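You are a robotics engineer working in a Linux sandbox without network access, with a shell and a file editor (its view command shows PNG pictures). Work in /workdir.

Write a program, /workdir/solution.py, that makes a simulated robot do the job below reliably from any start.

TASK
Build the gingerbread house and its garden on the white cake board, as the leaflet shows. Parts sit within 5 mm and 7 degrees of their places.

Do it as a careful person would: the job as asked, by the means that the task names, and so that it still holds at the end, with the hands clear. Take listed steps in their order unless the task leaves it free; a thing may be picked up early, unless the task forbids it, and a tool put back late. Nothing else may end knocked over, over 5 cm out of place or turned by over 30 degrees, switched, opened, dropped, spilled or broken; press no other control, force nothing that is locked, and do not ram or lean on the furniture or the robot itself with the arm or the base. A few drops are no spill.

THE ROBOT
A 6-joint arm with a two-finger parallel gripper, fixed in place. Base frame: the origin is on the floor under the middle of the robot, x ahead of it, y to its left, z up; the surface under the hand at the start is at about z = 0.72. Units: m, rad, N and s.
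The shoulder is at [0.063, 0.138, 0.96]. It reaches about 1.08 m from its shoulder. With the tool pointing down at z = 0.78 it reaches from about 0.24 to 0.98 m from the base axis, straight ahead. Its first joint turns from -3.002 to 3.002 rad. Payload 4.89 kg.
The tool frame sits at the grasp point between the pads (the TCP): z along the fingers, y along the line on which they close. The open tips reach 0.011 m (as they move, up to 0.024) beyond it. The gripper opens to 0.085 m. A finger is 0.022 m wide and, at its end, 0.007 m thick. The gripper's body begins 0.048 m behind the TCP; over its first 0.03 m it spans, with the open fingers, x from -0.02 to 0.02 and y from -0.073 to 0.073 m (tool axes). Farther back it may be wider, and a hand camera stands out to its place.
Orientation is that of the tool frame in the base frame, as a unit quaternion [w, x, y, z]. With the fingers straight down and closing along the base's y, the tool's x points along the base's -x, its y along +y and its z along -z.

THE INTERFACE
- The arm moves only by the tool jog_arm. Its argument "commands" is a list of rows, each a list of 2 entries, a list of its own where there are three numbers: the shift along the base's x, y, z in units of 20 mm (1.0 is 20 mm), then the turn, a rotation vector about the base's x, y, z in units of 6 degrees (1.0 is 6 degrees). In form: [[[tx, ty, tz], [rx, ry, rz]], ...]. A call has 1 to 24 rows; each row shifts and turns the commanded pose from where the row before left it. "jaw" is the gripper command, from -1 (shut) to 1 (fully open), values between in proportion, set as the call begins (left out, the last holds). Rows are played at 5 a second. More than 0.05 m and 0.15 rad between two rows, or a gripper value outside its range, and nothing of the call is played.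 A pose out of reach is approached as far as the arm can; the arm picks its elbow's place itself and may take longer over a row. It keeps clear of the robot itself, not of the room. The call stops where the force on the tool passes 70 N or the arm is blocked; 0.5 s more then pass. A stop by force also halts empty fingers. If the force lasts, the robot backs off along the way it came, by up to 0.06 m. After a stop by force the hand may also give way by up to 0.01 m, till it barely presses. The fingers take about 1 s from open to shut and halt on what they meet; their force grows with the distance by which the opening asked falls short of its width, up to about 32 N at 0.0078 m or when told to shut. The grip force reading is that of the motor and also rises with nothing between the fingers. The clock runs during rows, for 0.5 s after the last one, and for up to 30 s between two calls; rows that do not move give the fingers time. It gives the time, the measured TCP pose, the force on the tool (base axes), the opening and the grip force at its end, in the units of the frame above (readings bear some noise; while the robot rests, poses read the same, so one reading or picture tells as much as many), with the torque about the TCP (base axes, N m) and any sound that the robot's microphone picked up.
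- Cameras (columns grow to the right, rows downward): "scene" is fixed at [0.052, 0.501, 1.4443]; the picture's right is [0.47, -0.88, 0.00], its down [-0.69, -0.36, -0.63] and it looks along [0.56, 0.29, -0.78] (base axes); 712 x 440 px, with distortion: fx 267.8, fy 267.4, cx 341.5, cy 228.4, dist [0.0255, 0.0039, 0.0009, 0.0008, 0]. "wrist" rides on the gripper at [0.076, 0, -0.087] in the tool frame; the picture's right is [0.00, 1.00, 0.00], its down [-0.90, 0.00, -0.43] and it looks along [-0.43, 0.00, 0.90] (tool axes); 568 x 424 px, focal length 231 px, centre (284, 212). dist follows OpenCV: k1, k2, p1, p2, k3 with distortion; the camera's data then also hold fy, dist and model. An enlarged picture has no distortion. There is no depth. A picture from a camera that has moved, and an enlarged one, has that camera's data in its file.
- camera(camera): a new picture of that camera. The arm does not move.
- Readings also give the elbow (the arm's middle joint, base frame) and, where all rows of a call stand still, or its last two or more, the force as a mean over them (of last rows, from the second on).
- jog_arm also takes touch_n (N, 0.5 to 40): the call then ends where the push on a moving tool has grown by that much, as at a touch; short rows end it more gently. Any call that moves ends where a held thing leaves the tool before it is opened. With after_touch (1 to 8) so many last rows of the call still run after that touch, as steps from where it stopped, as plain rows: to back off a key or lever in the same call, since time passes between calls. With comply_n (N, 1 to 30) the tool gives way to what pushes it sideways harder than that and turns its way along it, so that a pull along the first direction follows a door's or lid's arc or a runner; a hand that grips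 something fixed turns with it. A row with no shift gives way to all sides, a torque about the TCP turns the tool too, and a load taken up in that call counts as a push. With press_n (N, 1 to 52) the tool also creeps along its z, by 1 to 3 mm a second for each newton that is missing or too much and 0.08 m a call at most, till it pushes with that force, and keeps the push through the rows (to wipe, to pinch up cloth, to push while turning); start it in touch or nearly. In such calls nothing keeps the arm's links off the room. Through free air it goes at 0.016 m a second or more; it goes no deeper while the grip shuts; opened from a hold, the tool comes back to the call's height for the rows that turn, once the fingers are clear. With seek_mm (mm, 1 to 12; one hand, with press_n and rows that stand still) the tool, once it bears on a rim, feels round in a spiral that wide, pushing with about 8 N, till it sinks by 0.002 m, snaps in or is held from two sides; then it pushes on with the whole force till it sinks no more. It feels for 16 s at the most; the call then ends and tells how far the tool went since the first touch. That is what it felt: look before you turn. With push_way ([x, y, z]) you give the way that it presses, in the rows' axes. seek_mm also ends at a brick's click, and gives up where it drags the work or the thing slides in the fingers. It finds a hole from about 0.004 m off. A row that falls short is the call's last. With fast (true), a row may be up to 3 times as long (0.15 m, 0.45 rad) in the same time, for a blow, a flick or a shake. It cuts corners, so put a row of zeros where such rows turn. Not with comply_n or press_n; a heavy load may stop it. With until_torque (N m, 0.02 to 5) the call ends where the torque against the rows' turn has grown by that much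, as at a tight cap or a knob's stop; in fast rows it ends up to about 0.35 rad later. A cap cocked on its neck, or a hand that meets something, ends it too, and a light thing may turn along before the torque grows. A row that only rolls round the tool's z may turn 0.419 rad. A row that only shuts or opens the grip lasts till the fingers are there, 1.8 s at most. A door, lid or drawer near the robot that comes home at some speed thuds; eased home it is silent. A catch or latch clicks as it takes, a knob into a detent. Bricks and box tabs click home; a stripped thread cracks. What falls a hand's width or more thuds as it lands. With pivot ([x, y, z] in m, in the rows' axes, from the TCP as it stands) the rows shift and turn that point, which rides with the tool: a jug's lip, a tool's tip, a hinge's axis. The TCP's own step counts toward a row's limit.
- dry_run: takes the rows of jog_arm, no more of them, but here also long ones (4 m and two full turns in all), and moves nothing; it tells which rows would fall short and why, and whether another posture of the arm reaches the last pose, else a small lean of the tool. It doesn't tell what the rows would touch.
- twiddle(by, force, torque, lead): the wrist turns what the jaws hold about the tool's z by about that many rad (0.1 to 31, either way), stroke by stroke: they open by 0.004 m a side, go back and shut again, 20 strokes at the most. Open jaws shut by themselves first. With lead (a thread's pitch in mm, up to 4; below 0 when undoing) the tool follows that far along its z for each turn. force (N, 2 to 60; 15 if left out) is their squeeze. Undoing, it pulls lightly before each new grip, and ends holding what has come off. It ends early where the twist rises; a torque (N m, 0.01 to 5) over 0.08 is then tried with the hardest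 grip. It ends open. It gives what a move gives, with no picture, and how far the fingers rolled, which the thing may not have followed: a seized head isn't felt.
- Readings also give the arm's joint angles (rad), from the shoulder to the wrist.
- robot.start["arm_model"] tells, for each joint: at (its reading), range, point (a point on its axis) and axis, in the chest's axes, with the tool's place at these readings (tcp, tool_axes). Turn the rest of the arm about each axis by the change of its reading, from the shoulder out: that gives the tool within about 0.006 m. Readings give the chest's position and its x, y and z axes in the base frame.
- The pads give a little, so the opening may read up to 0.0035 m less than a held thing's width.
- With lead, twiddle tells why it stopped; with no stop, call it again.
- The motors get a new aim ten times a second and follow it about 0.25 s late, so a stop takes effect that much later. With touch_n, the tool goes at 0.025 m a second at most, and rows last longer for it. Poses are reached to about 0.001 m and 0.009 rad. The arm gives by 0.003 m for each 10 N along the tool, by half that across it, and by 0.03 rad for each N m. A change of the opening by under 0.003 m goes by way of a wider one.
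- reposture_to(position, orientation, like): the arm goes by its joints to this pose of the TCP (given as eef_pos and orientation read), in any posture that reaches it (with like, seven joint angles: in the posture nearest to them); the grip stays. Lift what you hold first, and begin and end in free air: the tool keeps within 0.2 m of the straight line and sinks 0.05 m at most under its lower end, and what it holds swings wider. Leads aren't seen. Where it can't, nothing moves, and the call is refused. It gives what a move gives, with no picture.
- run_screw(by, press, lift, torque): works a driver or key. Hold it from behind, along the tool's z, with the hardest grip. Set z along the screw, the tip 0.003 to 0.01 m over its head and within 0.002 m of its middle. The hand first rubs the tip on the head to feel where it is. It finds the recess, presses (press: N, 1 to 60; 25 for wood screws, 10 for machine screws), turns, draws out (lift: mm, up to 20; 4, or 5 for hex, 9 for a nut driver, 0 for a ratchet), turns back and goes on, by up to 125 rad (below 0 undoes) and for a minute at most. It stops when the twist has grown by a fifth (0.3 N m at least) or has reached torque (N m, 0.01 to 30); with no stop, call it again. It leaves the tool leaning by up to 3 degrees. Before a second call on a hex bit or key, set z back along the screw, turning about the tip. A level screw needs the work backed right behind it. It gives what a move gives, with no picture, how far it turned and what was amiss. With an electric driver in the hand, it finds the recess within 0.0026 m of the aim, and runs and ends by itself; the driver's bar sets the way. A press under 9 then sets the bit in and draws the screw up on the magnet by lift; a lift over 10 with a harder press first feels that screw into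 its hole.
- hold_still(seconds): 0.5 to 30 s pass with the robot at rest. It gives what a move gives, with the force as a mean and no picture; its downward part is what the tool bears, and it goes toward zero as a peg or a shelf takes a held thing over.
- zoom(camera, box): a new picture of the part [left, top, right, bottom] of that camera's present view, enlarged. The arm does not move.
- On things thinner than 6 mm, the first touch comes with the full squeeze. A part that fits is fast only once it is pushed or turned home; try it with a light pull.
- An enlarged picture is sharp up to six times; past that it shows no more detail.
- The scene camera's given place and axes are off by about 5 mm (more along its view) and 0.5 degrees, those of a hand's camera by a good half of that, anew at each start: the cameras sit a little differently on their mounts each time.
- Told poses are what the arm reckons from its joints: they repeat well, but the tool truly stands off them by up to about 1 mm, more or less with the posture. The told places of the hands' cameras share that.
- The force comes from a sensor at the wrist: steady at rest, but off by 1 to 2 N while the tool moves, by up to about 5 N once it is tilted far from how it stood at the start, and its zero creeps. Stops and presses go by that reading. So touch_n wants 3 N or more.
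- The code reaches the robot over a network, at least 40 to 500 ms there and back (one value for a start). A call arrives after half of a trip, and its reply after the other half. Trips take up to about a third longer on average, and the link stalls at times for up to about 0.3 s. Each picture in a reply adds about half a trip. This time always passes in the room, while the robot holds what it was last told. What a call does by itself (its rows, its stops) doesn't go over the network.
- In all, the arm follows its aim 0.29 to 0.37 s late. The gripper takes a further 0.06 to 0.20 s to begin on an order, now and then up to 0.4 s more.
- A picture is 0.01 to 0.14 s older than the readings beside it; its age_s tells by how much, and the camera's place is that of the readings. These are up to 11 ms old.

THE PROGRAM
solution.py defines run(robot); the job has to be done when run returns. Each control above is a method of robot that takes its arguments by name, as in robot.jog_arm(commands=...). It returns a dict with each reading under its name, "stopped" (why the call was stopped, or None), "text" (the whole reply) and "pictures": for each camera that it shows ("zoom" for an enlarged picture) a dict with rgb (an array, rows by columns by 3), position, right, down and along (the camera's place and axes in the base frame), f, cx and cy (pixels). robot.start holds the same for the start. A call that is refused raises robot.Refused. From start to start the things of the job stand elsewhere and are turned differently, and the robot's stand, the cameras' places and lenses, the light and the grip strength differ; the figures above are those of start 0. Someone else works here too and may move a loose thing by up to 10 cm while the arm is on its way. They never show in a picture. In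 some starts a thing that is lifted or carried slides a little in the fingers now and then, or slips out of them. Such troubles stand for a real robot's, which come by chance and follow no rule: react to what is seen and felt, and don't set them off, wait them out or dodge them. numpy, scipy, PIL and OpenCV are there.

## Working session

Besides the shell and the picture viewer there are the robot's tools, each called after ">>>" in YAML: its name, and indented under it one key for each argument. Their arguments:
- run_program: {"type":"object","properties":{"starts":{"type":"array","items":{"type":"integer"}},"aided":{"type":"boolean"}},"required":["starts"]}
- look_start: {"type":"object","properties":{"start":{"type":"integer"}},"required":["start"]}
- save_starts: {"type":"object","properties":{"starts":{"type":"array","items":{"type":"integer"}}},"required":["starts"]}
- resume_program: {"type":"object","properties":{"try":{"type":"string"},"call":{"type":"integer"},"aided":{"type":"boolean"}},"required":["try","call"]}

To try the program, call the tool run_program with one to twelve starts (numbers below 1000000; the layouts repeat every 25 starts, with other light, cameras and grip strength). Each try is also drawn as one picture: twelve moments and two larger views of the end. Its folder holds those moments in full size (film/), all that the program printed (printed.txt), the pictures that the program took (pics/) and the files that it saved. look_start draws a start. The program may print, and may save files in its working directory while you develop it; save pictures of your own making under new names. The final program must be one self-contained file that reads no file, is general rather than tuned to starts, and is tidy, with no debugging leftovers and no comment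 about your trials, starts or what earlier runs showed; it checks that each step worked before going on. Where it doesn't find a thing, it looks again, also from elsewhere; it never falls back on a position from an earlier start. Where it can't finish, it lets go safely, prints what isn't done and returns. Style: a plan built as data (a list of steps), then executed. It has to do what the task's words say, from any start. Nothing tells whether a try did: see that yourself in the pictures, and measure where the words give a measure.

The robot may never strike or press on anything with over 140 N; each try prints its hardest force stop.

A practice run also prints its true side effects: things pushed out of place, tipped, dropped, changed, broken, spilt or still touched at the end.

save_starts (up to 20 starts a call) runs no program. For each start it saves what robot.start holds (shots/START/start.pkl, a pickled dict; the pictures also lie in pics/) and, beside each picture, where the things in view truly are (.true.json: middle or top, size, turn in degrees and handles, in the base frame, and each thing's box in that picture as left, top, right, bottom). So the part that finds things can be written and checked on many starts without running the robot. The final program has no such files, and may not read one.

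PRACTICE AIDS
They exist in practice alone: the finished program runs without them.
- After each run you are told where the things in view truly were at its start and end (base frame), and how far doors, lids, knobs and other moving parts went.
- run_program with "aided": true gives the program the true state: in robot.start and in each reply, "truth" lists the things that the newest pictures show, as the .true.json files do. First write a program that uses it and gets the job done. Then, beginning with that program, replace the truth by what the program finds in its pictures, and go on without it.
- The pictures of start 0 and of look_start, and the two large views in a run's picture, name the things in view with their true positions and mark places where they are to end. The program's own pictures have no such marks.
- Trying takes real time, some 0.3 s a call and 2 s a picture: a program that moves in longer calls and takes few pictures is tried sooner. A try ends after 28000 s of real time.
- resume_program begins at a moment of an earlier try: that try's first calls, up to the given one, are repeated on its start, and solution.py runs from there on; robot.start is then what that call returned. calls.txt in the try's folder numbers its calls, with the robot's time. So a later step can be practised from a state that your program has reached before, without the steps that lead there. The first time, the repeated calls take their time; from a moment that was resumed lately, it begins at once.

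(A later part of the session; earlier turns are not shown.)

View /workdir/pics/m.png

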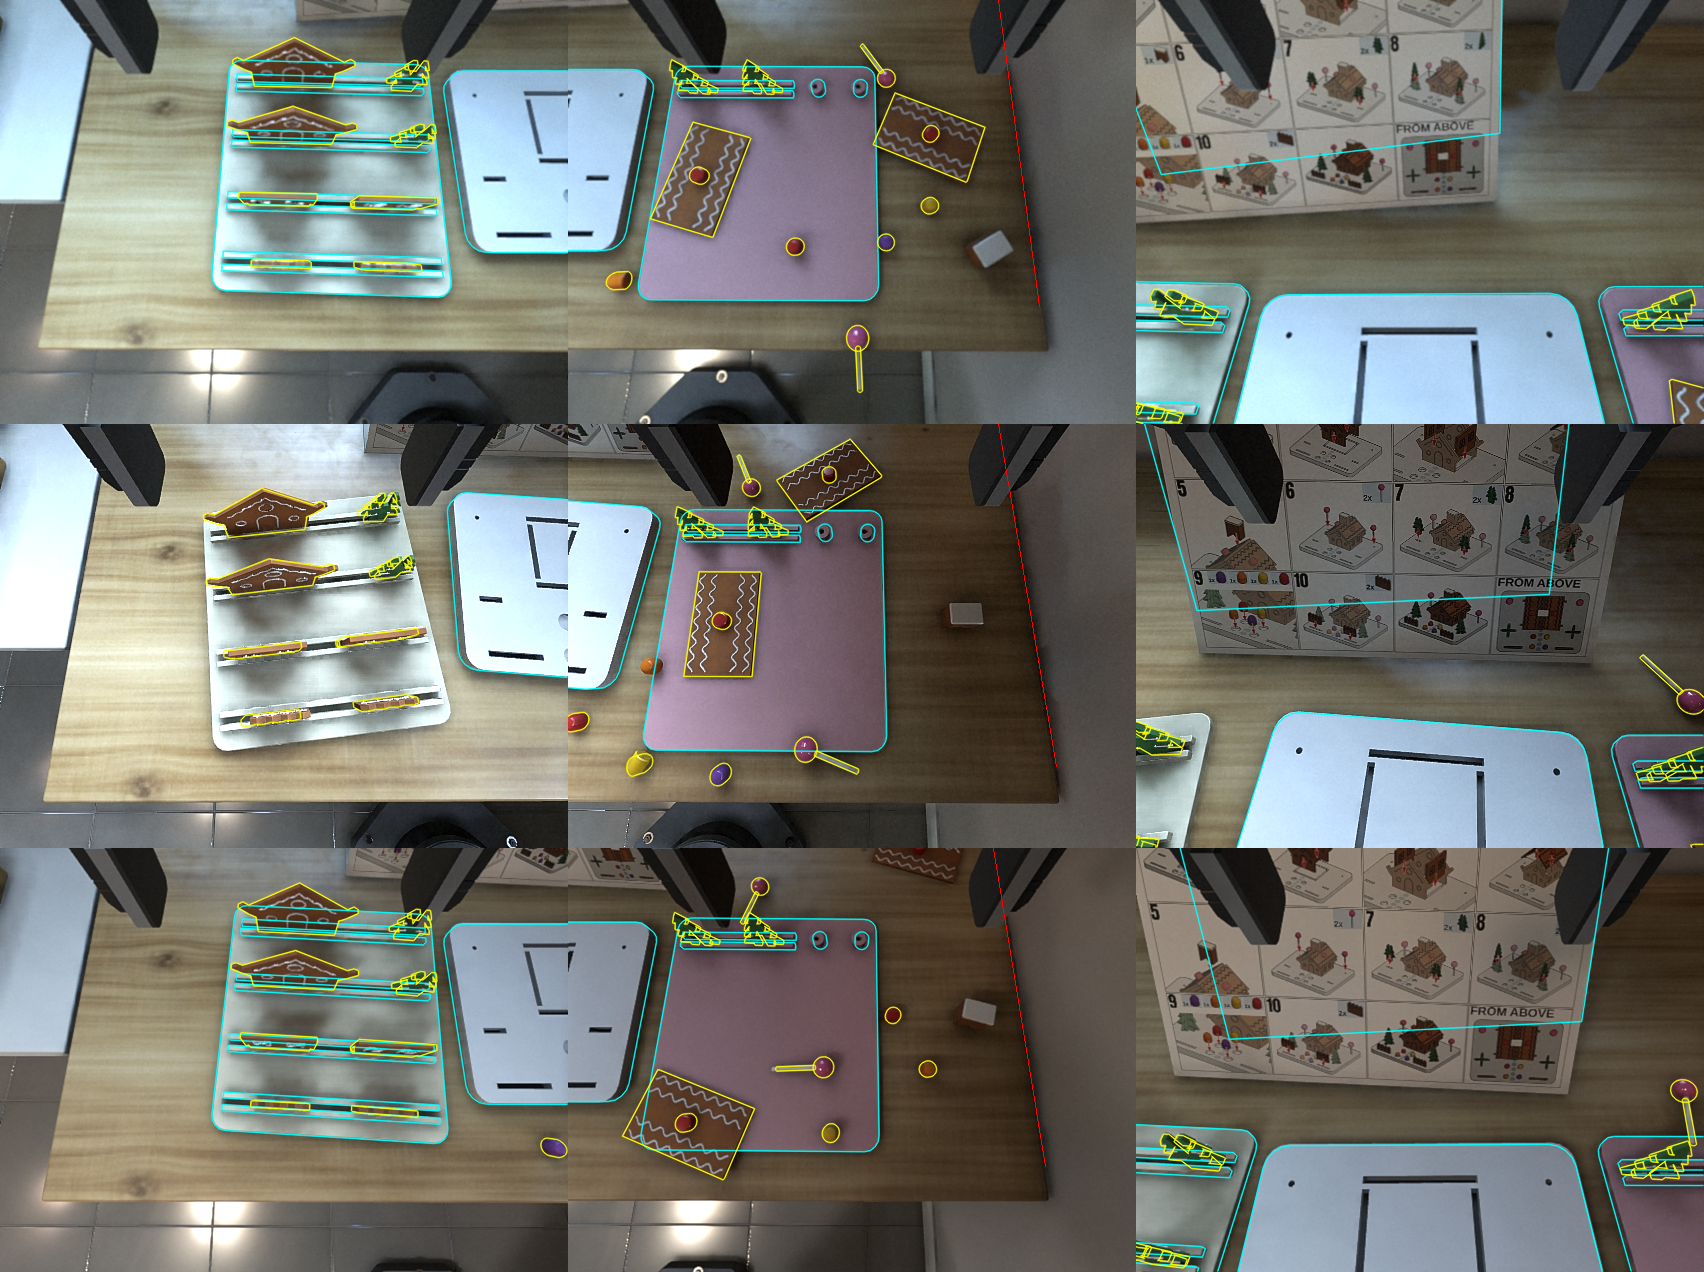

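```bash
cd /workdir && ls -la . src dev && wc -l src/*.py && cat src/a_geometry.py src/b_parts.py
```

```text
.:
total 72
drwxr-xr-x  8 agent agent  4096 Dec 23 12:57 .
drwxr-xr-x 22 root  root   4096 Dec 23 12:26 ..
drwxr-xr-x  2 agent agent  4096 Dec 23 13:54 dev
drwxr-xr-x  2 agent agent  4096 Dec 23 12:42 pics
drwxr-xr-x 21 agent agent  4096 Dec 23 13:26 runs
drwxr-xr-x 27 agent agent  4096 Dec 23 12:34 shots
-rw-r--r--  1 agent agent   711 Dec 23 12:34 show_truth.py
-rw-r--r--  1 agent agent 34548 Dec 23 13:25 solution.py
drwxr-xr-x  2 agent agent  4096 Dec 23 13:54 src
drwxr-xr-x  3 agent agent  4096 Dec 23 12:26 start0

dev:
total 136
drwxr-xr-x 2 agent agent  4096 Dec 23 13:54 .
drwxr-xr-x 8 agent agent  4096 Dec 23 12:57 ..
-rw-r--r-- 1 agent agent 56528 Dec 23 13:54 _built.py
-rw-r--r-- 1 agent agent  2544 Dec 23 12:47 base.py
-rw-r--r-- 1 agent agent  1740 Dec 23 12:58 colours.py
-rw-r--r-- 1 agent agent  3265 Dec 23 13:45 dims.py
-rw-r--r-- 1 agent agent  2452 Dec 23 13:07 exp1.py
-rw-r--r-- 1 agent agent  1588 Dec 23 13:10 exp2.py
-rw-r--r-- 1 agent agent  1078 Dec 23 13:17 exp3.py
-rw-r--r-- 1 agent agent  2195 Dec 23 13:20 exp4.py
-rw-r--r-- 1 agent agent  1898 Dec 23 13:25 exp5.py
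-rw-r--r-- 1 agent agent  1091 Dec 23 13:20 exp_common.py
-rw-r--r-- 1 agent agent   934 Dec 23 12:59 lib.py
-rw-r--r-- 1 agent agent  3687 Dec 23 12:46 meas_board.py
-rw-r--r-- 1 agent agent  3829 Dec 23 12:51 meas_board2.py
-rwxr-xr-x 1 agent agent   177 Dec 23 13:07 mk.sh
-rw-r--r-- 1 agent agent  1459 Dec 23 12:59 t1.py
-rw-r--r-- 1 agent agent  1011 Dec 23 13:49 t2.py
-rw-r--r-- 1 agent agent   825 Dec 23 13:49 t3.py
-rw-r--r-- 1 agent agent  2409 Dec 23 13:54 t4.py
-rw-r--r-- 1 agent agent  2131 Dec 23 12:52 vis.py

src:
total 80
drwxr-xr-x 2 agent agent  4096 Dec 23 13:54 .
drwxr-xr-x 8 agent agent  4096 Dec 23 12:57 ..
-rw-r--r-- 1 agent agent  7823 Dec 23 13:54 a_geometry.py
-rw-r--r-- 1 agent agent  4958 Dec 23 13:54 b_parts.py
-rw-r--r-- 1 agent agent  4315 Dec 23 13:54 b_robot.py
-rw-r--r-- 1 agent agent 14138 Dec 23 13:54 c_vision.py
-rw-r--r-- 1 agent agent  4767 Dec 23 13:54 d_arm.py
-rw-r--r-- 1 agent agent  5881 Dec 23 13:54 e_scene.py
-rw-r--r-- 1 agent agent 14646 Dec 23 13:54 f_find.py
  202 src/a_geometry.py
   92 src/b_parts.py
   81 src/b_robot.py
  288 src/c_vision.py
  101 src/d_arm.py
  129 src/e_scene.py
  240 src/f_find.py
 1133 total
"""Builds the gingerbread house and its garden on the slotted cake board.

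The hand camera finds the board and every part by fitting their known shapes to its pictures.
PLAN lists the leaflet's steps; each is planned against a model of the table, carried out and checked.
"""
from dataclasses import dataclass
from functools import lru_cache

import cv2
import numpy as np
from scipy.ndimage import gaussian_filter1d
from scipy.optimize import least_squares
from scipy.spatial import ConvexHull, cKDTree
from scipy.spatial.transform import Rotation

MM = 0.001
DEG = np.pi / 180
UP = np.array([0.0, 0.0, 1.0])


class Trouble(Exception):
    """A move or a look did not go as it should."""


# ---------------------------------------------------------------- poses (4 x 4 matrices)

def frame(axes=None, origin=(0, 0, 0)):
    pose = np.eye(4)
    if axes is not None:
        pose[:3, :3] = axes
    pose[:3, 3] = origin
    return pose


def shift(x, y, z):
    return frame(origin=(x, y, z))


def turn(x, y, z):
    return frame(Rotation.from_rotvec([x, y, z]).as_matrix())


def inverse(pose):
    return frame(pose[:3, :3].T, -pose[:3, :3].T @ pose[:3, 3])


def carry(pose, points):
    return np.asarray(points) @ pose[:3, :3].T + pose[:3, 3]


def moved(pose, by):
    return shift(*by) @ pose


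def nudged(pose, step):
    """The pose after a shift and a turn (six numbers) in its own axes."""
    return pose @ shift(*step[:3]) @ turn(*step[3:])


def offset(start, end):
    """The step that nudges start to end."""
    between = inverse(start) @ end
    return np.r_[between[:3, 3], Rotation.from_matrix(between[:3, :3]).as_rotvec()]


def unit(vectors):
    return vectors / np.maximum(np.linalg.norm(vectors, axis=-1, keepdims=True), 1e-12)


def angle_between(a, b):
    return float(np.arccos(np.clip(unit(a) @ unit(b), -1, 1)))


def heading(vector):
    return float(np.arctan2(vector[1], vector[0]))


def level(angle):
    return np.array([np.cos(angle), np.sin(angle), 0.0])


def wrapped(angle):
    return (angle + np.pi) % (2 * np.pi) - np.pi


def swing(a, b):
    """The smallest turn that takes direction a to direction b."""
    return turn(*(unit(np.cross(a, b)) * angle_between(a, b)))


def scattered(points, count):
    """So many of the points, as far from each other as may be."""
    chosen, gaps = [], np.linalg.norm(points - points.mean(0), axis=1)
    for _ in range(min(count, len(points))):
        chosen.append(gaps.argmax())
        reach = np.linalg.norm(points - points[chosen[-1]], axis=1)
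        gaps = np.minimum(gaps, reach) if len(chosen) > 1 else reach
    return points[chosen]


# ---------------------------------------------------------------- solids

class Solid:
    """A closed surface through a stack of rings, all of one colour."""

    def __init__(self, rings, colour):
        rings = np.asarray(rings, float) * MM
        axis = unit(rings[-1].mean(0) - rings[0].mean(0))
        if np.cross(rings[0], np.roll(rings[0], -1, 0)).sum(0) @ axis < 0:
            rings = rings[:, ::-1]
        count, around = rings.shape[:2]
        index = np.arange(count * around).reshape(count, around)
        after = np.roll(index, -1, 1)
        self.colour, self.points, self.caps = colour, rings.reshape(-1, 3), (index[0], index[-1])
        self.quads = np.stack([index[:-1], after[:-1], after[1:], index[1:]], -1).reshape(-1, 4)
        corners = self.points[self.quads]
        sides = unit(np.cross(corners[:, 2] - corners[:, 0], corners[:, 3] - corners[:, 1]))
        self.normals = np.vstack([sides, -axis, axis])
        self.middles = np.vstack([corners.mean(1), rings[0].mean(0), rings[-1].mean(0)])
        faces = np.vstack([np.full(around, len(sides)), index[:-1], np.full(around, len(sides) + 1)])
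        along_rings = np.stack([index, after, faces[1:], faces[:-1]], -1)
        across_rings = np.stack([index[1:], index[:-1], index[:-1], np.roll(index[:-1], 1, 1)], -1)
        self.edges = np.vstack([along_rings.reshape(-1, 4), across_rings.reshape(-1, 4)])

    def facing(self, eye):
        return np.einsum("ij,ij->i", self.normals, eye - self.middles) > 0

    def rim(self, eye):
        """The ends of the edges that part the seen side from the hidden one, all in one sense."""
        seen = self.facing(eye)
        left, right = seen[self.edges[:, 2]], seen[self.edges[:, 3]]
        ends = np.where(left[:, None], self.edges[:, :2], self.edges[:, 1::-1])[left != right]
        return self.points[ends[:, 0]], self.points[ends[:, 1]]

    def paint(self, mask, pixels, eye):
        seen = self.facing(eye)
        fixed = np.round(np.clip(pixels - 0.5, -4000, 4000) * 16).astype(np.int32)
        for quad in self.quads[seen[:-2]]:
            cv2.fillConvexPoly(mask, fixed[quad], 1, shift=4)
        for cap, shown in zip(self.caps, seen[-2:]):
            if shown:
                cv2.fillPoly(mask, [fixed[cap]], 1, shift=4)

    def cloud(self, gap):
        """Points all over the surface, about gap apart."""
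        def ticks(length):
            return np.linspace(0, 1, int(length / gap) + 2)

        points = []
        for a, b, c, d in self.points[self.quads]:
            s, t = ticks(np.linalg.norm(b - a))[:, None, None], ticks(np.linalg.norm(d - a))[None, :, None]
            points.append(((a + s * (b - a)) * (1 - t) + (d + s * (c - d)) * t).reshape(-1, 3))
        flat = np.argsort(abs(self.normals[-1]))[:2]
        for cap in self.caps:
            ring = self.points[cap]
            low, high = ring.min(0), ring.max(0)
            grid = np.stack(np.meshgrid(*[np.arange(a, b + 1e-9, gap) for a, b in zip(low, high)]), -1).reshape(-1, 3)
            contour = (ring[:, flat] / MM).astype(np.float32)
            points.append(grid[[cv2.pointPolygonTest(contour, tuple(p[flat] / MM), False) >= 0 for p in grid]])
        points = np.vstack(points)
        return points[np.unique(np.round(points / (0.6 * gap)), axis=0, return_index=True)[1]]


def inset(outline, by):
    """A polygon drawn in by so much on every side."""
    along = unit(np.roll(outline, -1, 0) - outline)
    inward = along[:, ::-1] * [-1, 1] * np.sign(cv2.contourArea(outline.astype(np.float32), True))
    before = np.roll(inward, 1, 0)
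    return outline + by * (inward + before) / np.maximum(1 + (inward * before).sum(1), 0.6)[:, None]


def slab(outline, low, high, colour, bevel=0.0):
    """An outline in x and y, from z = low to high (mm)."""
    outline = np.asarray(outline, float)
    layers = [(bevel, low), (0, low + bevel), (0, high - bevel), (bevel, high)] if bevel else [(0, low), (0, high)]
    return Solid([np.c_[inset(outline, by), np.full(len(outline), z)] for by, z in layers], colour)


def upright(half_outline, thickness, colour, bevel=0.5):
    """A symmetric outline in x and z, given by its right half from the bottom up, so thick in y (mm)."""
    outline = list(half_outline) + [(-x, z) for x, z in reversed(half_outline) if x]
    flat = slab(outline, -thickness / 2, thickness / 2, colour, bevel)
    return Solid(flat.points.reshape(-1, len(outline), 3)[..., [0, 2, 1]] / MM, colour)


def circle(radius, at=(0, 0), corners=24):
    angles = np.arange(corners) * 2 * np.pi / corners
    return np.c_[np.cos(angles), np.sin(angles)] * radius + at


def rectangle(length, width, at=(0, 0), corner=0.0):
    signs = np.array([(1, 1), (-1, 1), (-1, -1), (1, -1)])
    middles = signs * (length / 2 - corner, width / 2 - corner) + at
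    if not corner:
        return middles
    arcs = np.tile(circle(corner, corners=16), (2, 1))
    return np.vstack([middle + arcs[4 * k:4 * k + 5] for k, middle in enumerate(middles)])


def lathe(profile, colour, at=(0, 0)):
    """A round solid from (radius, z) pairs (mm)."""
    return Solid([np.c_[circle(radius, at), np.full(24, z)] for radius, z in profile], colour)


# ---------------------------------------------------------------- the kit (mm)

BOARD_THICK, TRAY_THICK, RAIL_HIGH = 18 * MM, 9 * MM, 9 * MM
SLOT_DEEP, SLOT_WIDE, WELL_DEEP = 14, 6.65, 5
PITCH = 40 * DEG
RIDGE = 105 - SLOT_DEEP

SLOTS = ([rectangle(100.7, SLOT_WIDE, (0, y)) for y in (-8, 78)]
         + [rectangle(SLOT_WIDE, 70.7, (x, 35)) for x in (-47, 47)]
         + [rectangle(26.7, SLOT_WIDE, (x, -30)) for x in (-106, 106)]
         + [rectangle(60.7, SLOT_WIDE, (x, -92)) for x in (-85, 85)])
HOLES = [circle(2.96, (x, 75), 12) for x in (-112, 112)]
WELLS = [circle(9.77, (x, y), 16) for x in (-22, 22) for y in (-50, -88)]
BOARD_EDGE = rectangle(280, 220, corner=20)
TRAY_EDGE = rectangle(260, 280, corner=16)
RACK_ROWS = (-110, -45, 30, 105)


def rails(length, x, y):
    return [slab(rectangle(length, 6, (x, y + side)), 0, RAIL_HIGH / MM, None) for side in (-6.75, 6.75)]


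@dataclass(eq=False)
class Shape:
    """A kind of thing. Its origin is the middle of its underside; boards have theirs on top."""
    name: str
    solids: list
    flat: bool = False      # a biscuit that stands in a slot
    round: bool = False     # the same all round its z

    def __post_init__(self):
        self.colour = self.solids[0].colour
        self.corners = np.vstack([solid.points for solid in self.solids])
        self.high = self.corners[:, 2].max()
        self.middle = (self.corners.min(0) + self.corners.max(0)) / 2
        self.body = (self.solids[0].points.min(0) + self.solids[0].points.max(0)) / 2
        self.radius = np.linalg.norm(self.corners - self.middle, axis=1).max()
        self.clouds = [solid.cloud(3 * MM if np.ptp(solid.points, axis=0).max() < 0.25 else 0.03) for solid in self.solids]
        self.cloud = np.vstack(self.clouds)
        self.sketch = scattered(self.cloud, 120)


def biscuit(name, colour, half_outline):
    return Shape(name, [upright(half_outline, 6, colour)], flat=True)


def gumdrop(colour):
    profile = [(7.8, 0), (8.9, 1.3), (8.9, 12.5), (7.7, 15.9), (5.8, 18.7), (0.5, 20)]
    return Shape(colour + " gumdrop", [lathe(profile, colour)], round=True)


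GABLE = biscuit("gable", "brown", [(50, 0), (50, 38.2), (57.9, 44.8), (69.2, 58.3), (63.7, 63.1), (57.5, 56.7),
                                    (0, 105)])
WALL = biscuit("wall", "brown", [(35, 0), (35, 14), (39, 14), (39, 60)])
FENCE = biscuit("fence", "brown", [(30, 0), (30, 37.1), (22.5, 44), (15, 37.1), (7.5, 44), (0, 37.1)])
FOOT = biscuit("tree foot", "green", [(13, 0), (13, 20.5), (24.7, 20.5), (12.7, 38.5), (19.7, 38.5), (9.7, 55.5),
                                      (13.5, 55.5), (8, 67), (3.4, 67), (3.4, 43.2)])
TIP = biscuit("tree tip", "green", [(0, 29.3), (3.4, 29.3), (3.4, 0), (13, 0), (13, 6.2), (25, 6.2), (12.7, 24.5),
                                    (19.7, 24.5), (9.8, 41.5), (14.7, 41.5), (5.8, 59.5), (8.7, 59.5), (0, 75)])
ROOF = Shape("roof", [slab(rectangle(74, 120), 0, 6, "brown", 0.6),
                      lathe([(9, 6), (9, 17), (7.5, 19)], "red")])
CHIMNEY = Shape("chimney", [upright([(0, 12.8), (16.9, 0), (16.9, 39)], 22.3, "brown", 0.3),
                            slab(rectangle(33.9, 22.4), 39, 43.2, "white", 0.6)])
BALL, BALL_AT = 11.5, 60.5
LOLLIPOP = Shape("lollipop", [lathe([(BALL * np.sin(a), BALL_AT - BALL * np.cos(a))
                                     for a in np.linspace(0.2, 3.1, 13)], "pink"),
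                              lathe([(2, 0), (2.5, 0.5), (2.5, 49.4)], "white")], round=True)
GUMDROPS = {colour: gumdrop(colour) for colour in ("red", "yellow", "orange", "purple")}

BOARD = Shape("cake board", [slab(BOARD_EDGE, -BOARD_THICK / MM, 0, "pale")])
RACK = Shape("cream board", [slab(TRAY_EDGE, -TRAY_THICK / MM, 0, "pale")]
             + [rail for y in RACK_ROWS for rail in rails(236, 0, y)])
MAT = Shape("pink board", [slab(TRAY_EDGE, -TRAY_THICK / MM, 0, "mat")] + rails(144, -46, 105)
            + [lathe([(8.5, 0), (8.5, 16)], None, (x, 105)) for x in (58, 111)])
LEAFLET = Shape("leaflet", [upright([(210, 0), (210, 297)], 4, "pale", 0)])
LEAFLET_LEAN = 26 * DEG

# The ways in which each part can rest: how it is tipped from upright, and the angle after which a turn repeats it.
ON_FACE, ON_SIDE, ON_HEAD = turn(np.pi / 2, 0, 0), turn(0, np.pi / 2, 0), turn(np.pi, 0, 0)
RESTS = {shape: [(np.eye(4), np.pi), (ON_FACE, 2 * np.pi)] for shape in (GABLE, WALL, FOOT, TIP, FENCE)}
RESTS[ROOF] = [(np.eye(4), np.pi)]
RESTS[CHIMNEY] = [(np.eye(4), np.pi), (ON_FACE, 2 * np.pi), (ON_SIDE, 2 * np.pi), (ON_HEAD, np.pi)]
RESTS[LOLLIPOP] = [(turn(0, np.arccos((BALL - 2.5) / BALL_AT), 0), 2 * np.pi)]
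RESTS.update({shape: [(np.eye(4), 0), (ON_SIDE, 2 * np.pi)] for shape in GUMDROPS.values()})


def resting(shape, tipped):
    """The pose of a shape that lies so on z = 0, with the middle of its coloured body over the origin."""
    middle = carry(tipped, shape.body)
    return shift(-middle[0], -middle[1], -carry(tipped, shape.corners)[:, 2].min()) @ tipped
```

```bash
cd /workdir && cat src/b_robot.py src/c_vision.py
```

```text
# ---------------------------------------------------------------- the robot's shape

CAMERA = frame(Rotation.from_matrix(np.array([[0, -0.9026, -0.4305], [1, 0, 0], [0, -0.4305, 0.9026]])).as_matrix(),
               (0.0765, 0, -0.0866))
WIDE_FOCAL, WIDE_SIZE = 231.1, np.array([568, 424])
POINT_DOWN = frame(np.diag([-1.0, 1.0, -1.0]))
FULL_OPENING = 85 * MM


def tip_reach(opening):
    """How far the fingertips stand beyond the TCP; they swing forward as they shut."""
    return np.sqrt((57.5 * MM) ** 2 - (opening / 2 - 5.5 * MM) ** 2) - 33 * MM


@lru_cache(maxsize=64)
def gripper_balls(opening):
    """Balls (x, y, z, radius in the tool's frame) that fill out the fingers, their links and the palm."""
    half, tip = opening / 2 / MM, tip_reach(opening) / MM
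    lever = 0.8 * (1 - opening / FULL_OPENING)
    pivot, knuckle = (half + 7.7, tip - 44.5), (half + 25.7, tip - 51)
    crank = (30.6 + 31.7 * np.cos(lever - 0.12), -83.5 + 31.7 * np.sin(lever - 0.12))
    links = [((half + 3.75, tip - 3.75), (half + 3.75, tip - 34), 11, 3.75),
             ((half + 10.5, tip - 15), (half + 11, tip - 42), 8, 3.75),
             (pivot, knuckle, 15, 6), (pivot, (13.2, -77.5), 19.5, 6.5), (knuckle, crank, 15, 6),
             (crank, (30.6, -83.5), 15, 7), ((28, -78), (0, -78), 30, 12)]
    balls = []
    for start, end, wide, radius in links:
        for y, z in np.linspace(start, end, int(np.linalg.norm(np.subtract(end, start)) / radius / 1.2) + 2):
            for x in np.linspace(radius - wide, wide - radius, int((wide - radius) / radius / 0.65) + 2):
                balls += [(x, y, z, radius), (x, -y, z, radius)]
    return np.array(balls) * MM


@lru_cache(maxsize=64)
def hand_balls(opening):
    """The gripper's balls, with the fingertips' corners, the camera and the wrist."""
    corners = [(x * 11 * MM, y * (opening / 2 + out), tip_reach(opening), 0)
               for x in (-1, 1) for y in (-1, 1) for out in (0, 7 * MM)]
    body = [(83, 0, -100, 33), (52, 0, -112, 24), (0, 0, -102, 43), (0, 0, -130, 43), (0, 0, -165, 48),
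            (0, 0, -205, 50), (0, 0, -245, 55), (0, 0, -275, 50)]
    return np.vstack([gripper_balls(opening), corners, np.array(body) * MM])


AXIS, SHOULDER_HIGH = np.array([0.06, 0.0, 0.0]), 0.96
UPPER_ARM, FOREARM, SIDEWAYS, WRIST, HAND = 0.425, 0.392, 0.134, 0.1, 0.2421
JOINT_RANGE = np.array([(-2.9, 2.9), (-1.6, 1.9), (0.25, 2.6), (-1.05, 4.6), (0.5, 2.64), (-2.93, 2.93)])


def skeleton(joints):
    """The tool's pose at six joint angles, and the chain of joints from the shoulder to the hand."""
    base, shoulder, elbow, pitch, yaw, roll = joints
    ahead, side = level(base), level(base + np.pi / 2)
    chain = [AXIS + SHOULDER_HIGH * UP]
    for length, lean in ((UPPER_ARM, shoulder), (FOREARM, shoulder + elbow)):
        chain.append(chain[-1] + length * (np.sin(lean) * ahead + np.cos(lean) * UP))
    droop = shoulder + elbow - pitch
    link = np.cos(droop) * ahead - np.sin(droop) * UP
    chain += [chain[-1] + SIDEWAYS * side, chain[-1] + SIDEWAYS * side + WRIST * link]
    z = np.cos(yaw) * side + np.sin(yaw) * np.cross(side, link)
    x = -np.cos(roll) * link - np.sin(roll) * np.cross(z, link)
    return frame(np.column_stack([x, np.cross(z, x), z]), chain[-1] + HAND * z), np.array(chain)


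def joints_for(tool):
    """The six joint angles that reach a pose with the elbow up, or None."""
    x, z = tool[:3, 0], tool[:3, 2]
    hub = tool[:3, 3] - HAND * z - AXIS - SHOULDER_HIGH * UP
    out = np.hypot(*hub[:2])
    if out < 2 * SIDEWAYS:
        return None
    base = heading(hub) - np.arcsin(SIDEWAYS / out)
    ahead, side = level(base), level(base + np.pi / 2)
    link = unit(np.cross(z, side))
    far, high = (hub - WRIST * link) @ ahead, hub[2] - WRIST * link[2]
    elbow = np.arccos(np.clip((far ** 2 + high ** 2 - UPPER_ARM ** 2 - FOREARM ** 2) / (2 * UPPER_ARM * FOREARM), -1, 1))
    shoulder = np.arctan2(far, high) - np.arctan2(FOREARM * np.sin(elbow), UPPER_ARM + FOREARM * np.cos(elbow))
    joints = np.array([base, shoulder, elbow, shoulder + elbow - np.arctan2(-link[2], link @ ahead),
                       np.arccos(np.clip(z @ side, -1, 1)), np.arctan2(np.cross(x, link) @ z, -link @ x)])
    return joints if ((joints > JOINT_RANGE[:, 0]) & (joints < JOINT_RANGE[:, 1])).all() else None


# ---------------------------------------------------------------- pictures

# Where each material lies in the plane of log(red / green), log(blue / green), with the cake board at 0, 0.
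TINTS = {
    "brown": [(0.27, -0.21), (0.62, -0.21), (1.15, -0.6), (1.0, -1.1), (0.66, -0.93)],
    "green": [(-0.1, -0.22), (-0.5, -0.1), (-1.4, -0.6), (-0.8, -1.4), (0.0, -0.8)],
    "red": [(0.72, 0.04), (2.6, 0.35), (2.6, -0.9), (1.2, -0.5), (0.72, -0.22)],
    "pink": [(0.56, 0.07), (1.6, 0.22), (1.6, 0.9), (0.5, 0.33)],
    "purple": [(0.05, 0.3), (0.38, 0.28), (1.3, 1.0), (0.5, 1.7)],
    "orange": [(0.45, -0.8), (0.68, -0.72), (1.3, -1.1), (1.3, -2.6), (0.55, -2.6)],
    "yellow": [(0.0, -0.7), (0.3, -0.75), (0.44, -0.95), (0.54, -2.6), (0.0, -2.6)],
    "mat": [(0.12, 0.14), (0.12, -0.05), (0.35, -0.19), (0.55, -0.15), (0.52, 0.2)],
}
TINT_STEP, TINT_CELLS = 0.01, 600


def tint_table(polygon):
    """How far inside the polygon each tint lies; below 0 outside."""
    inside = np.zeros((TINT_CELLS, TINT_CELLS), np.uint8)
    cv2.fillPoly(inside, [np.round(np.array(polygon) / TINT_STEP + TINT_CELLS / 2).astype(np.int32)], 1)
    depth = cv2.distanceTransform(inside, cv2.DIST_L2, 3) - cv2.distanceTransform(1 - inside, cv2.DIST_L2, 3)
    return depth * TINT_STEP


TINT_TABLES = {name: tint_table(polygon) for name, polygon in TINTS.items()}


def tint_of(rgb):
    logs = np.log(np.maximum(rgb, 0) + 3)
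    return logs[..., [0, 2]] - logs[..., 1:2]


def softly(values, width):
    return 0.5 + 0.5 * np.tanh(values / width)


class Lens:
    """What has been learnt about the hand camera: its told mount on the tool, its true seat on that, its white."""

    def __init__(self):
        self.mount, self.seat, self.sightings = CAMERA, np.eye(4), 0
        self.white = np.array([-0.1, 0.1])

    def note_mount(self, mount):
        self.sightings += 1
        self.mount = nudged(self.mount, offset(self.mount, mount) / self.sightings)

    def kinship(self, rgb, colour):
        """How far inside a material's range of tints each colour lies."""
        cells = np.clip((tint_of(rgb) - self.white) / TINT_STEP + TINT_CELLS / 2 + 0.5, 0, TINT_CELLS - 1).astype(int)
        return TINT_TABLES[colour][cells[..., 1], cells[..., 0]]


class View:
    """One picture of the hand camera."""

    def __init__(self, picture, lens, opening):
        self.lens, self.f, self.centre = lens, picture["f"], np.array([picture["cx"], picture["cy"]])
        axes = np.column_stack([picture[name] for name in ("right", "down", "along")])
        self.told = frame(Rotation.from_matrix(axes).as_matrix(), picture["position"])
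        self.rgb = picture["rgb"].astype(np.float32)
        self.size = np.array(self.rgb.shape[1::-1])
        self.hand = self.hand_mask(opening)

    @property
    def pose(self):
        return self.told @ self.lens.seat

    @property
    def tool(self):
        return self.told @ inverse(self.lens.mount)

    def pixels(self, seen):
        return self.centre + self.f * seen[..., :2] / np.maximum(seen[..., 2:], 5 * MM)

    def project(self, points):
        return self.pixels(carry(inverse(self.pose), points))

    def scale(self, point):
        """Pixels to the metre at that point."""
        return self.f / max(carry(inverse(self.pose), point)[2], 0.02)

    def on_plane(self, pixels, z):
        rays = np.concatenate([(pixels - self.centre) / self.f, np.ones(np.shape(pixels)[:-1] + (1,))], -1)
        rays, eye = rays @ self.pose[:3, :3].T, self.pose[:3, 3]
        return eye + rays * (z - eye[2]) / np.minimum(rays[..., 2:], -0.02)

    def blank(self):
        return np.zeros(self.rgb.shape[:2], np.uint8)

    def hand_mask(self, opening):
        mask = self.blank()
        balls = gripper_balls(opening)
        seen = carry(inverse(self.lens.mount @ self.lens.seat), balls[:, :3])
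        angles = np.arange(8) * np.pi / 4
        for middle, radius in zip(seen, balls[:, 3] * 1.15 + 0.7 * MM):
            if middle[2] > radius + 10 * MM:
                side = unit(np.cross(middle, [0, 1, 0]))
                ring = np.outer(np.cos(angles), side) + np.outer(np.sin(angles), unit(np.cross(middle, side)))
                cv2.fillConvexPoly(mask, np.clip(self.pixels(middle + radius * ring), -4000, 4000).astype(np.int32), 1)
        return mask

    def read(self, image, pixels, outside=0):
        """The image's values at a grid of pixel places."""
        places = (pixels - 0.5).astype(np.float32)
        return cv2.remap(image, places[..., 0], places[..., 1], cv2.INTER_LINEAR, borderValue=outside)

    def at(self, mask, pixels, outside=1):
        inside = ((pixels >= 0) & (pixels < self.size)).all(-1)
        cells = np.clip(pixels, 0, self.size - 1).astype(int)
        return np.where(inside, mask[cells[..., 1], cells[..., 0]], outside)

    def holds(self, point):
        return carry(inverse(self.pose), point)[2] > 0.03 and self.at(self.blank(), self.project(point)) == 0

    def shows(self, colour, scale):
        """How surely each pixel has that colour, bridging lines of icing. "pale" and "dark" are matters of degree."""
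        smooth = cv2.GaussianBlur(self.rgb, (0, 0), max(0.7, 0.4 * MM * scale))
        if colour == "pale":
            return np.clip(1 + (tint_of(smooth)[..., 1] - self.lens.white[1]) / 0.8, 0, 1).astype(np.float32)
        bridge = np.ones((2 * int((7 if colour == "dark" else 2.5) * MM * scale) + 3,) * 2, np.uint8)
        if colour == "dark":
            light = np.log(smooth.mean(2) + 5)
            return np.clip(cv2.morphologyEx(light, cv2.MORPH_BLACKHAT, bridge) / 0.5, 0, 1)
        likeness = softly(self.lens.kinship(smooth, colour), 0.055).astype(np.float32)
        return cv2.morphologyEx(likeness, cv2.MORPH_CLOSE, bridge) if colour in ("brown", "green") else likeness

    def silhouette(self, solids, pose, mask=None):
        mask = self.blank() if mask is None else mask
        local = inverse(self.pose) @ pose
        for solid in solids:
            seen = carry(local, solid.points)
            if seen[:, 2].min() > 10 * MM:
                solid.paint(mask, self.pixels(seen), inverse(local)[:3, 3])
        return mask


# ---------------------------------------------------------------- fitting shapes to pictures

@dataclass
class Marks:
    """Points of a shape's outline, and where a picture has that outline."""
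    view: View
    points: np.ndarray
    normals: np.ndarray
    found: np.ndarray
    weights: np.ndarray

    def errors(self, pose):
        return ((self.view.project(carry(pose, self.points)) - self.found) * self.normals).sum(1)


def spread(view, pose, starts, ends, gap=5.0):
    """Points along edges, a few pixels apart, with their pixels and the edges' normals in the picture."""
    run = view.project(carry(pose, ends)) - view.project(carry(pose, starts))
    length = np.minimum(np.linalg.norm(run, axis=1), 2000)
    counts = np.where(length > 0.7, np.maximum(length // gap, 1), 0).astype(int)
    edge = np.repeat(np.arange(len(counts)), counts)
    share = (np.arange(len(edge)) - (np.cumsum(counts) - counts)[edge] + 0.5) / counts[edge]
    points = starts[edge] + share[:, None] * (ends - starts)[edge]
    return points, view.project(carry(pose, points)), unit(run[edge][:, ::-1] * [-1, 1])


def find_edges(view, points, pixels, normals, reach, judge):
    """Along each normal, the sharpest step that judge(inside, outside) takes for the one sought."""
    if not len(points):
        return Marks(view, points, normals, pixels, np.zeros(0))
    side = 5
    steps = 0.5 * np.arange(-int(2 * reach) - 2 * side, int(2 * reach) + 2 * side + 1)
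    places = pixels[:, None] + normals[:, None] * steps[None, :, None]
    across = normals[:, None, ::-1] * [-1, 1]
    profile = sum(view.read(view.rgb, places + k * across) for k in (-1.0, 0.0, 1.0)) / 3
    smooth = gaussian_filter1d(profile, 1.6, axis=1)
    trust = judge(smooth[:, :-2 * side], smooth[:, 2 * side:])
    slope = np.linalg.norm(gaussian_filter1d(profile, 1.6, axis=1, order=1), axis=2)[:, side:-side]
    steps = steps[side:-side]
    peaks = (slope >= np.roll(slope, 1, 1)) & (slope > np.roll(slope, -1, 1)) & (abs(steps) <= reach)
    contrast = slope / (smooth[:, side:-side].mean(2) + 10)
    score = peaks * trust * np.sqrt(contrast) * (1 - 0.5 * (steps / (reach + side)) ** 2)
    row, best = np.arange(len(points)), np.clip(score.argmax(1), 1, len(steps) - 2)
    before, top, after = slope[row, best - 1], slope[row, best], slope[row, best + 1]
    place = steps[best] + 0.25 * np.clip((before - after) / np.minimum(before - 2 * top + after, -1e-6), -1, 1)
    weights = (score[row, best] > 0) * trust[row, best] * np.clip(contrast[row, best] / 0.015, 0, 1)
    return Marks(view, points, normals, pixels + normals * place[:, None], weights * (weights > 0.15))


def colour_judge(lens, colour):
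    """A measure of whether an edge has that colour inside and another outside."""
    def judge(inside, outside):
        if colour == "pale":
            return np.clip((tint_of(inside) - tint_of(outside))[..., 1] / 0.12, 0, 1)
        if colour == "white":
            greyer = np.linalg.norm(tint_of(outside) - lens.white, axis=-1) - np.linalg.norm(tint_of(inside) - lens.white, axis=-1)
            return np.maximum(np.clip(greyer / 0.12, 0, 1), darker_inside(outside, inside))
        within, without = lens.kinship(inside, colour), lens.kinship(outside, colour)
        return np.clip((np.minimum(within, 0.07) - without) / 0.1, 0, 1) * softly(within + 0.08, 0.04)
    return judge


def darker_inside(inside, outside):
    return np.clip((np.log((outside.mean(-1) + 5) / (inside.mean(-1) + 5)) - 0.03) / 0.1, 0, 1)


def unhidden(view, hidden, pixels, normals):
    margin = ((pixels > 4) & (pixels < view.size - 4)).all(1)
    return margin & ~np.any([view.at(hidden, pixels + k * normals) for k in (-3, 0, 3)], 0)


def outline_marks(view, solids, pose, reach, hidden, floor=-np.inf):
    """Marks on the outlines of solids, but for what is hidden or lower than floor."""
    eye, marks = carry(inverse(pose), view.pose[:3, 3]), []
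    whole = view.silhouette(solids, pose)
    for solid in (solid for solid in solids if solid.colour):
        points, pixels, normals = spread(view, pose, *solid.rim(eye))
        own = view.silhouette([solid], pose) if solid.colour == "red" and len(solids) > 1 else whole
        keep = unhidden(view, hidden, pixels, normals) & (view.at(own, pixels + 2 * normals) == 0)
        keep &= carry(pose, points)[:, 2] > floor
        marks.append(find_edges(view, points[keep], pixels[keep], normals[keep], reach,
                                colour_judge(view.lens, solid.colour)))
    return marks


def board_marks(view, pose, reach, hidden):
    """Marks on the rims of the cake board's slots, holes and wells."""
    rims = [np.c_[rim, np.zeros(len(rim))] * MM for rim in SLOTS + HOLES + WELLS]
    points, pixels, normals = spread(view, pose, np.vstack(rims), np.vstack([np.roll(rim, -1, 0) for rim in rims]))
    keep = unhidden(view, hidden, pixels, normals)
    return [find_edges(view, points[keep], pixels[keep], normals[keep], reach, darker_inside)]


@dataclass
class Fit:
    pose: np.ndarray
    share: float        # of the outline that should show, how much was found in place
    count: int          # outline points found in place
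    doubt: np.ndarray   # what the pictures leave open, as slack is given

    def good(self, share=0.5, count=15):
        return self.share >= share and self.count >= count


def fit(pose, views, marker, slack, reaches, about):
    """Moves a pose till the marks of marker(view, pose, reach in pixels) lie on its outline.

    slack says how far it is likely to be off, in shifts and turns in the axes of about; reaches (m) narrow the search.
    """
    start, step, weight = pose, np.zeros(6), 1 / np.asarray(slack, float) ** 2
    axes, marks, normal = about[:3, :3], [], np.diag(weight)
    scales = {view: view.scale(about[:3, 3]) for view in views}
    for reach in reaches:
        marks = [m for view in views for m in marker(view, pose, float(np.clip(reach * scales[view], 2, 45)))]
        for _ in range(4):
            normal, pull = np.diag(weight), -weight * step
            for m in marks:
                camera, world = m.view.pose, carry(pose, m.points)
                seen = carry(inverse(camera), world)
                slope = np.c_[m.normals, -(m.normals * seen[:, :2]).sum(1) / seen[:, 2]] * m.view.f / seen[:, 2:]
                slope = slope @ camera[:3, :3].T
                rows = np.c_[slope @ axes, np.cross(world - carry(about, step[:3]), slope) @ axes]
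                errors, width = m.errors(pose), max(0.7, reach * scales[m.view] / 3)
                trust = m.weights / (1 + (errors / width) ** 2) ** 2 / (4 + width ** 2)
                normal = normal + rows.T @ (rows * trust[:, None])
                pull = pull - rows.T @ (errors * trust)
            step = step + np.linalg.solve(normal, pull)
            pose = nudged(about, step) @ inverse(about) @ start
    close = [(m.weights > 0) & (abs(m.errors(pose)) < max(1.2, 0.45 * MM * scales[m.view])) for m in marks]
    close = np.concatenate(close + [np.zeros(0, bool)])
    return Fit(pose, close.sum() / max(len(close), 1), int(close.sum()), np.sqrt(np.diag(np.linalg.inv(normal))))


def slack_of(shifts, turns):
    """Six slacks from millimetres and degrees."""
    return np.r_[np.broadcast_to(shifts, 3) * MM, np.broadcast_to(turns, 3) * DEG]


def fit_shape(shape, pose, views, slack, reaches, hidden=None, floor=-np.inf, about=None):
    def marker(view, trial, reach):
        return outline_marks(view, shape.solids, trial, reach, hidden[view] if hidden else view.hand, floor)
    about = frame(origin=carry(pose, shape.middle)) if about is None else about
    return fit(pose, views, marker, slack, np.array(reaches) * MM, about)


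def fit_board(pose, views, slack, reaches, hidden=None):
    def marker(view, trial, reach):
        return board_marks(view, trial, reach, hidden[view] if hidden else view.hand)
    return fit(pose, views, marker, slack, np.array(reaches) * MM, pose)
```

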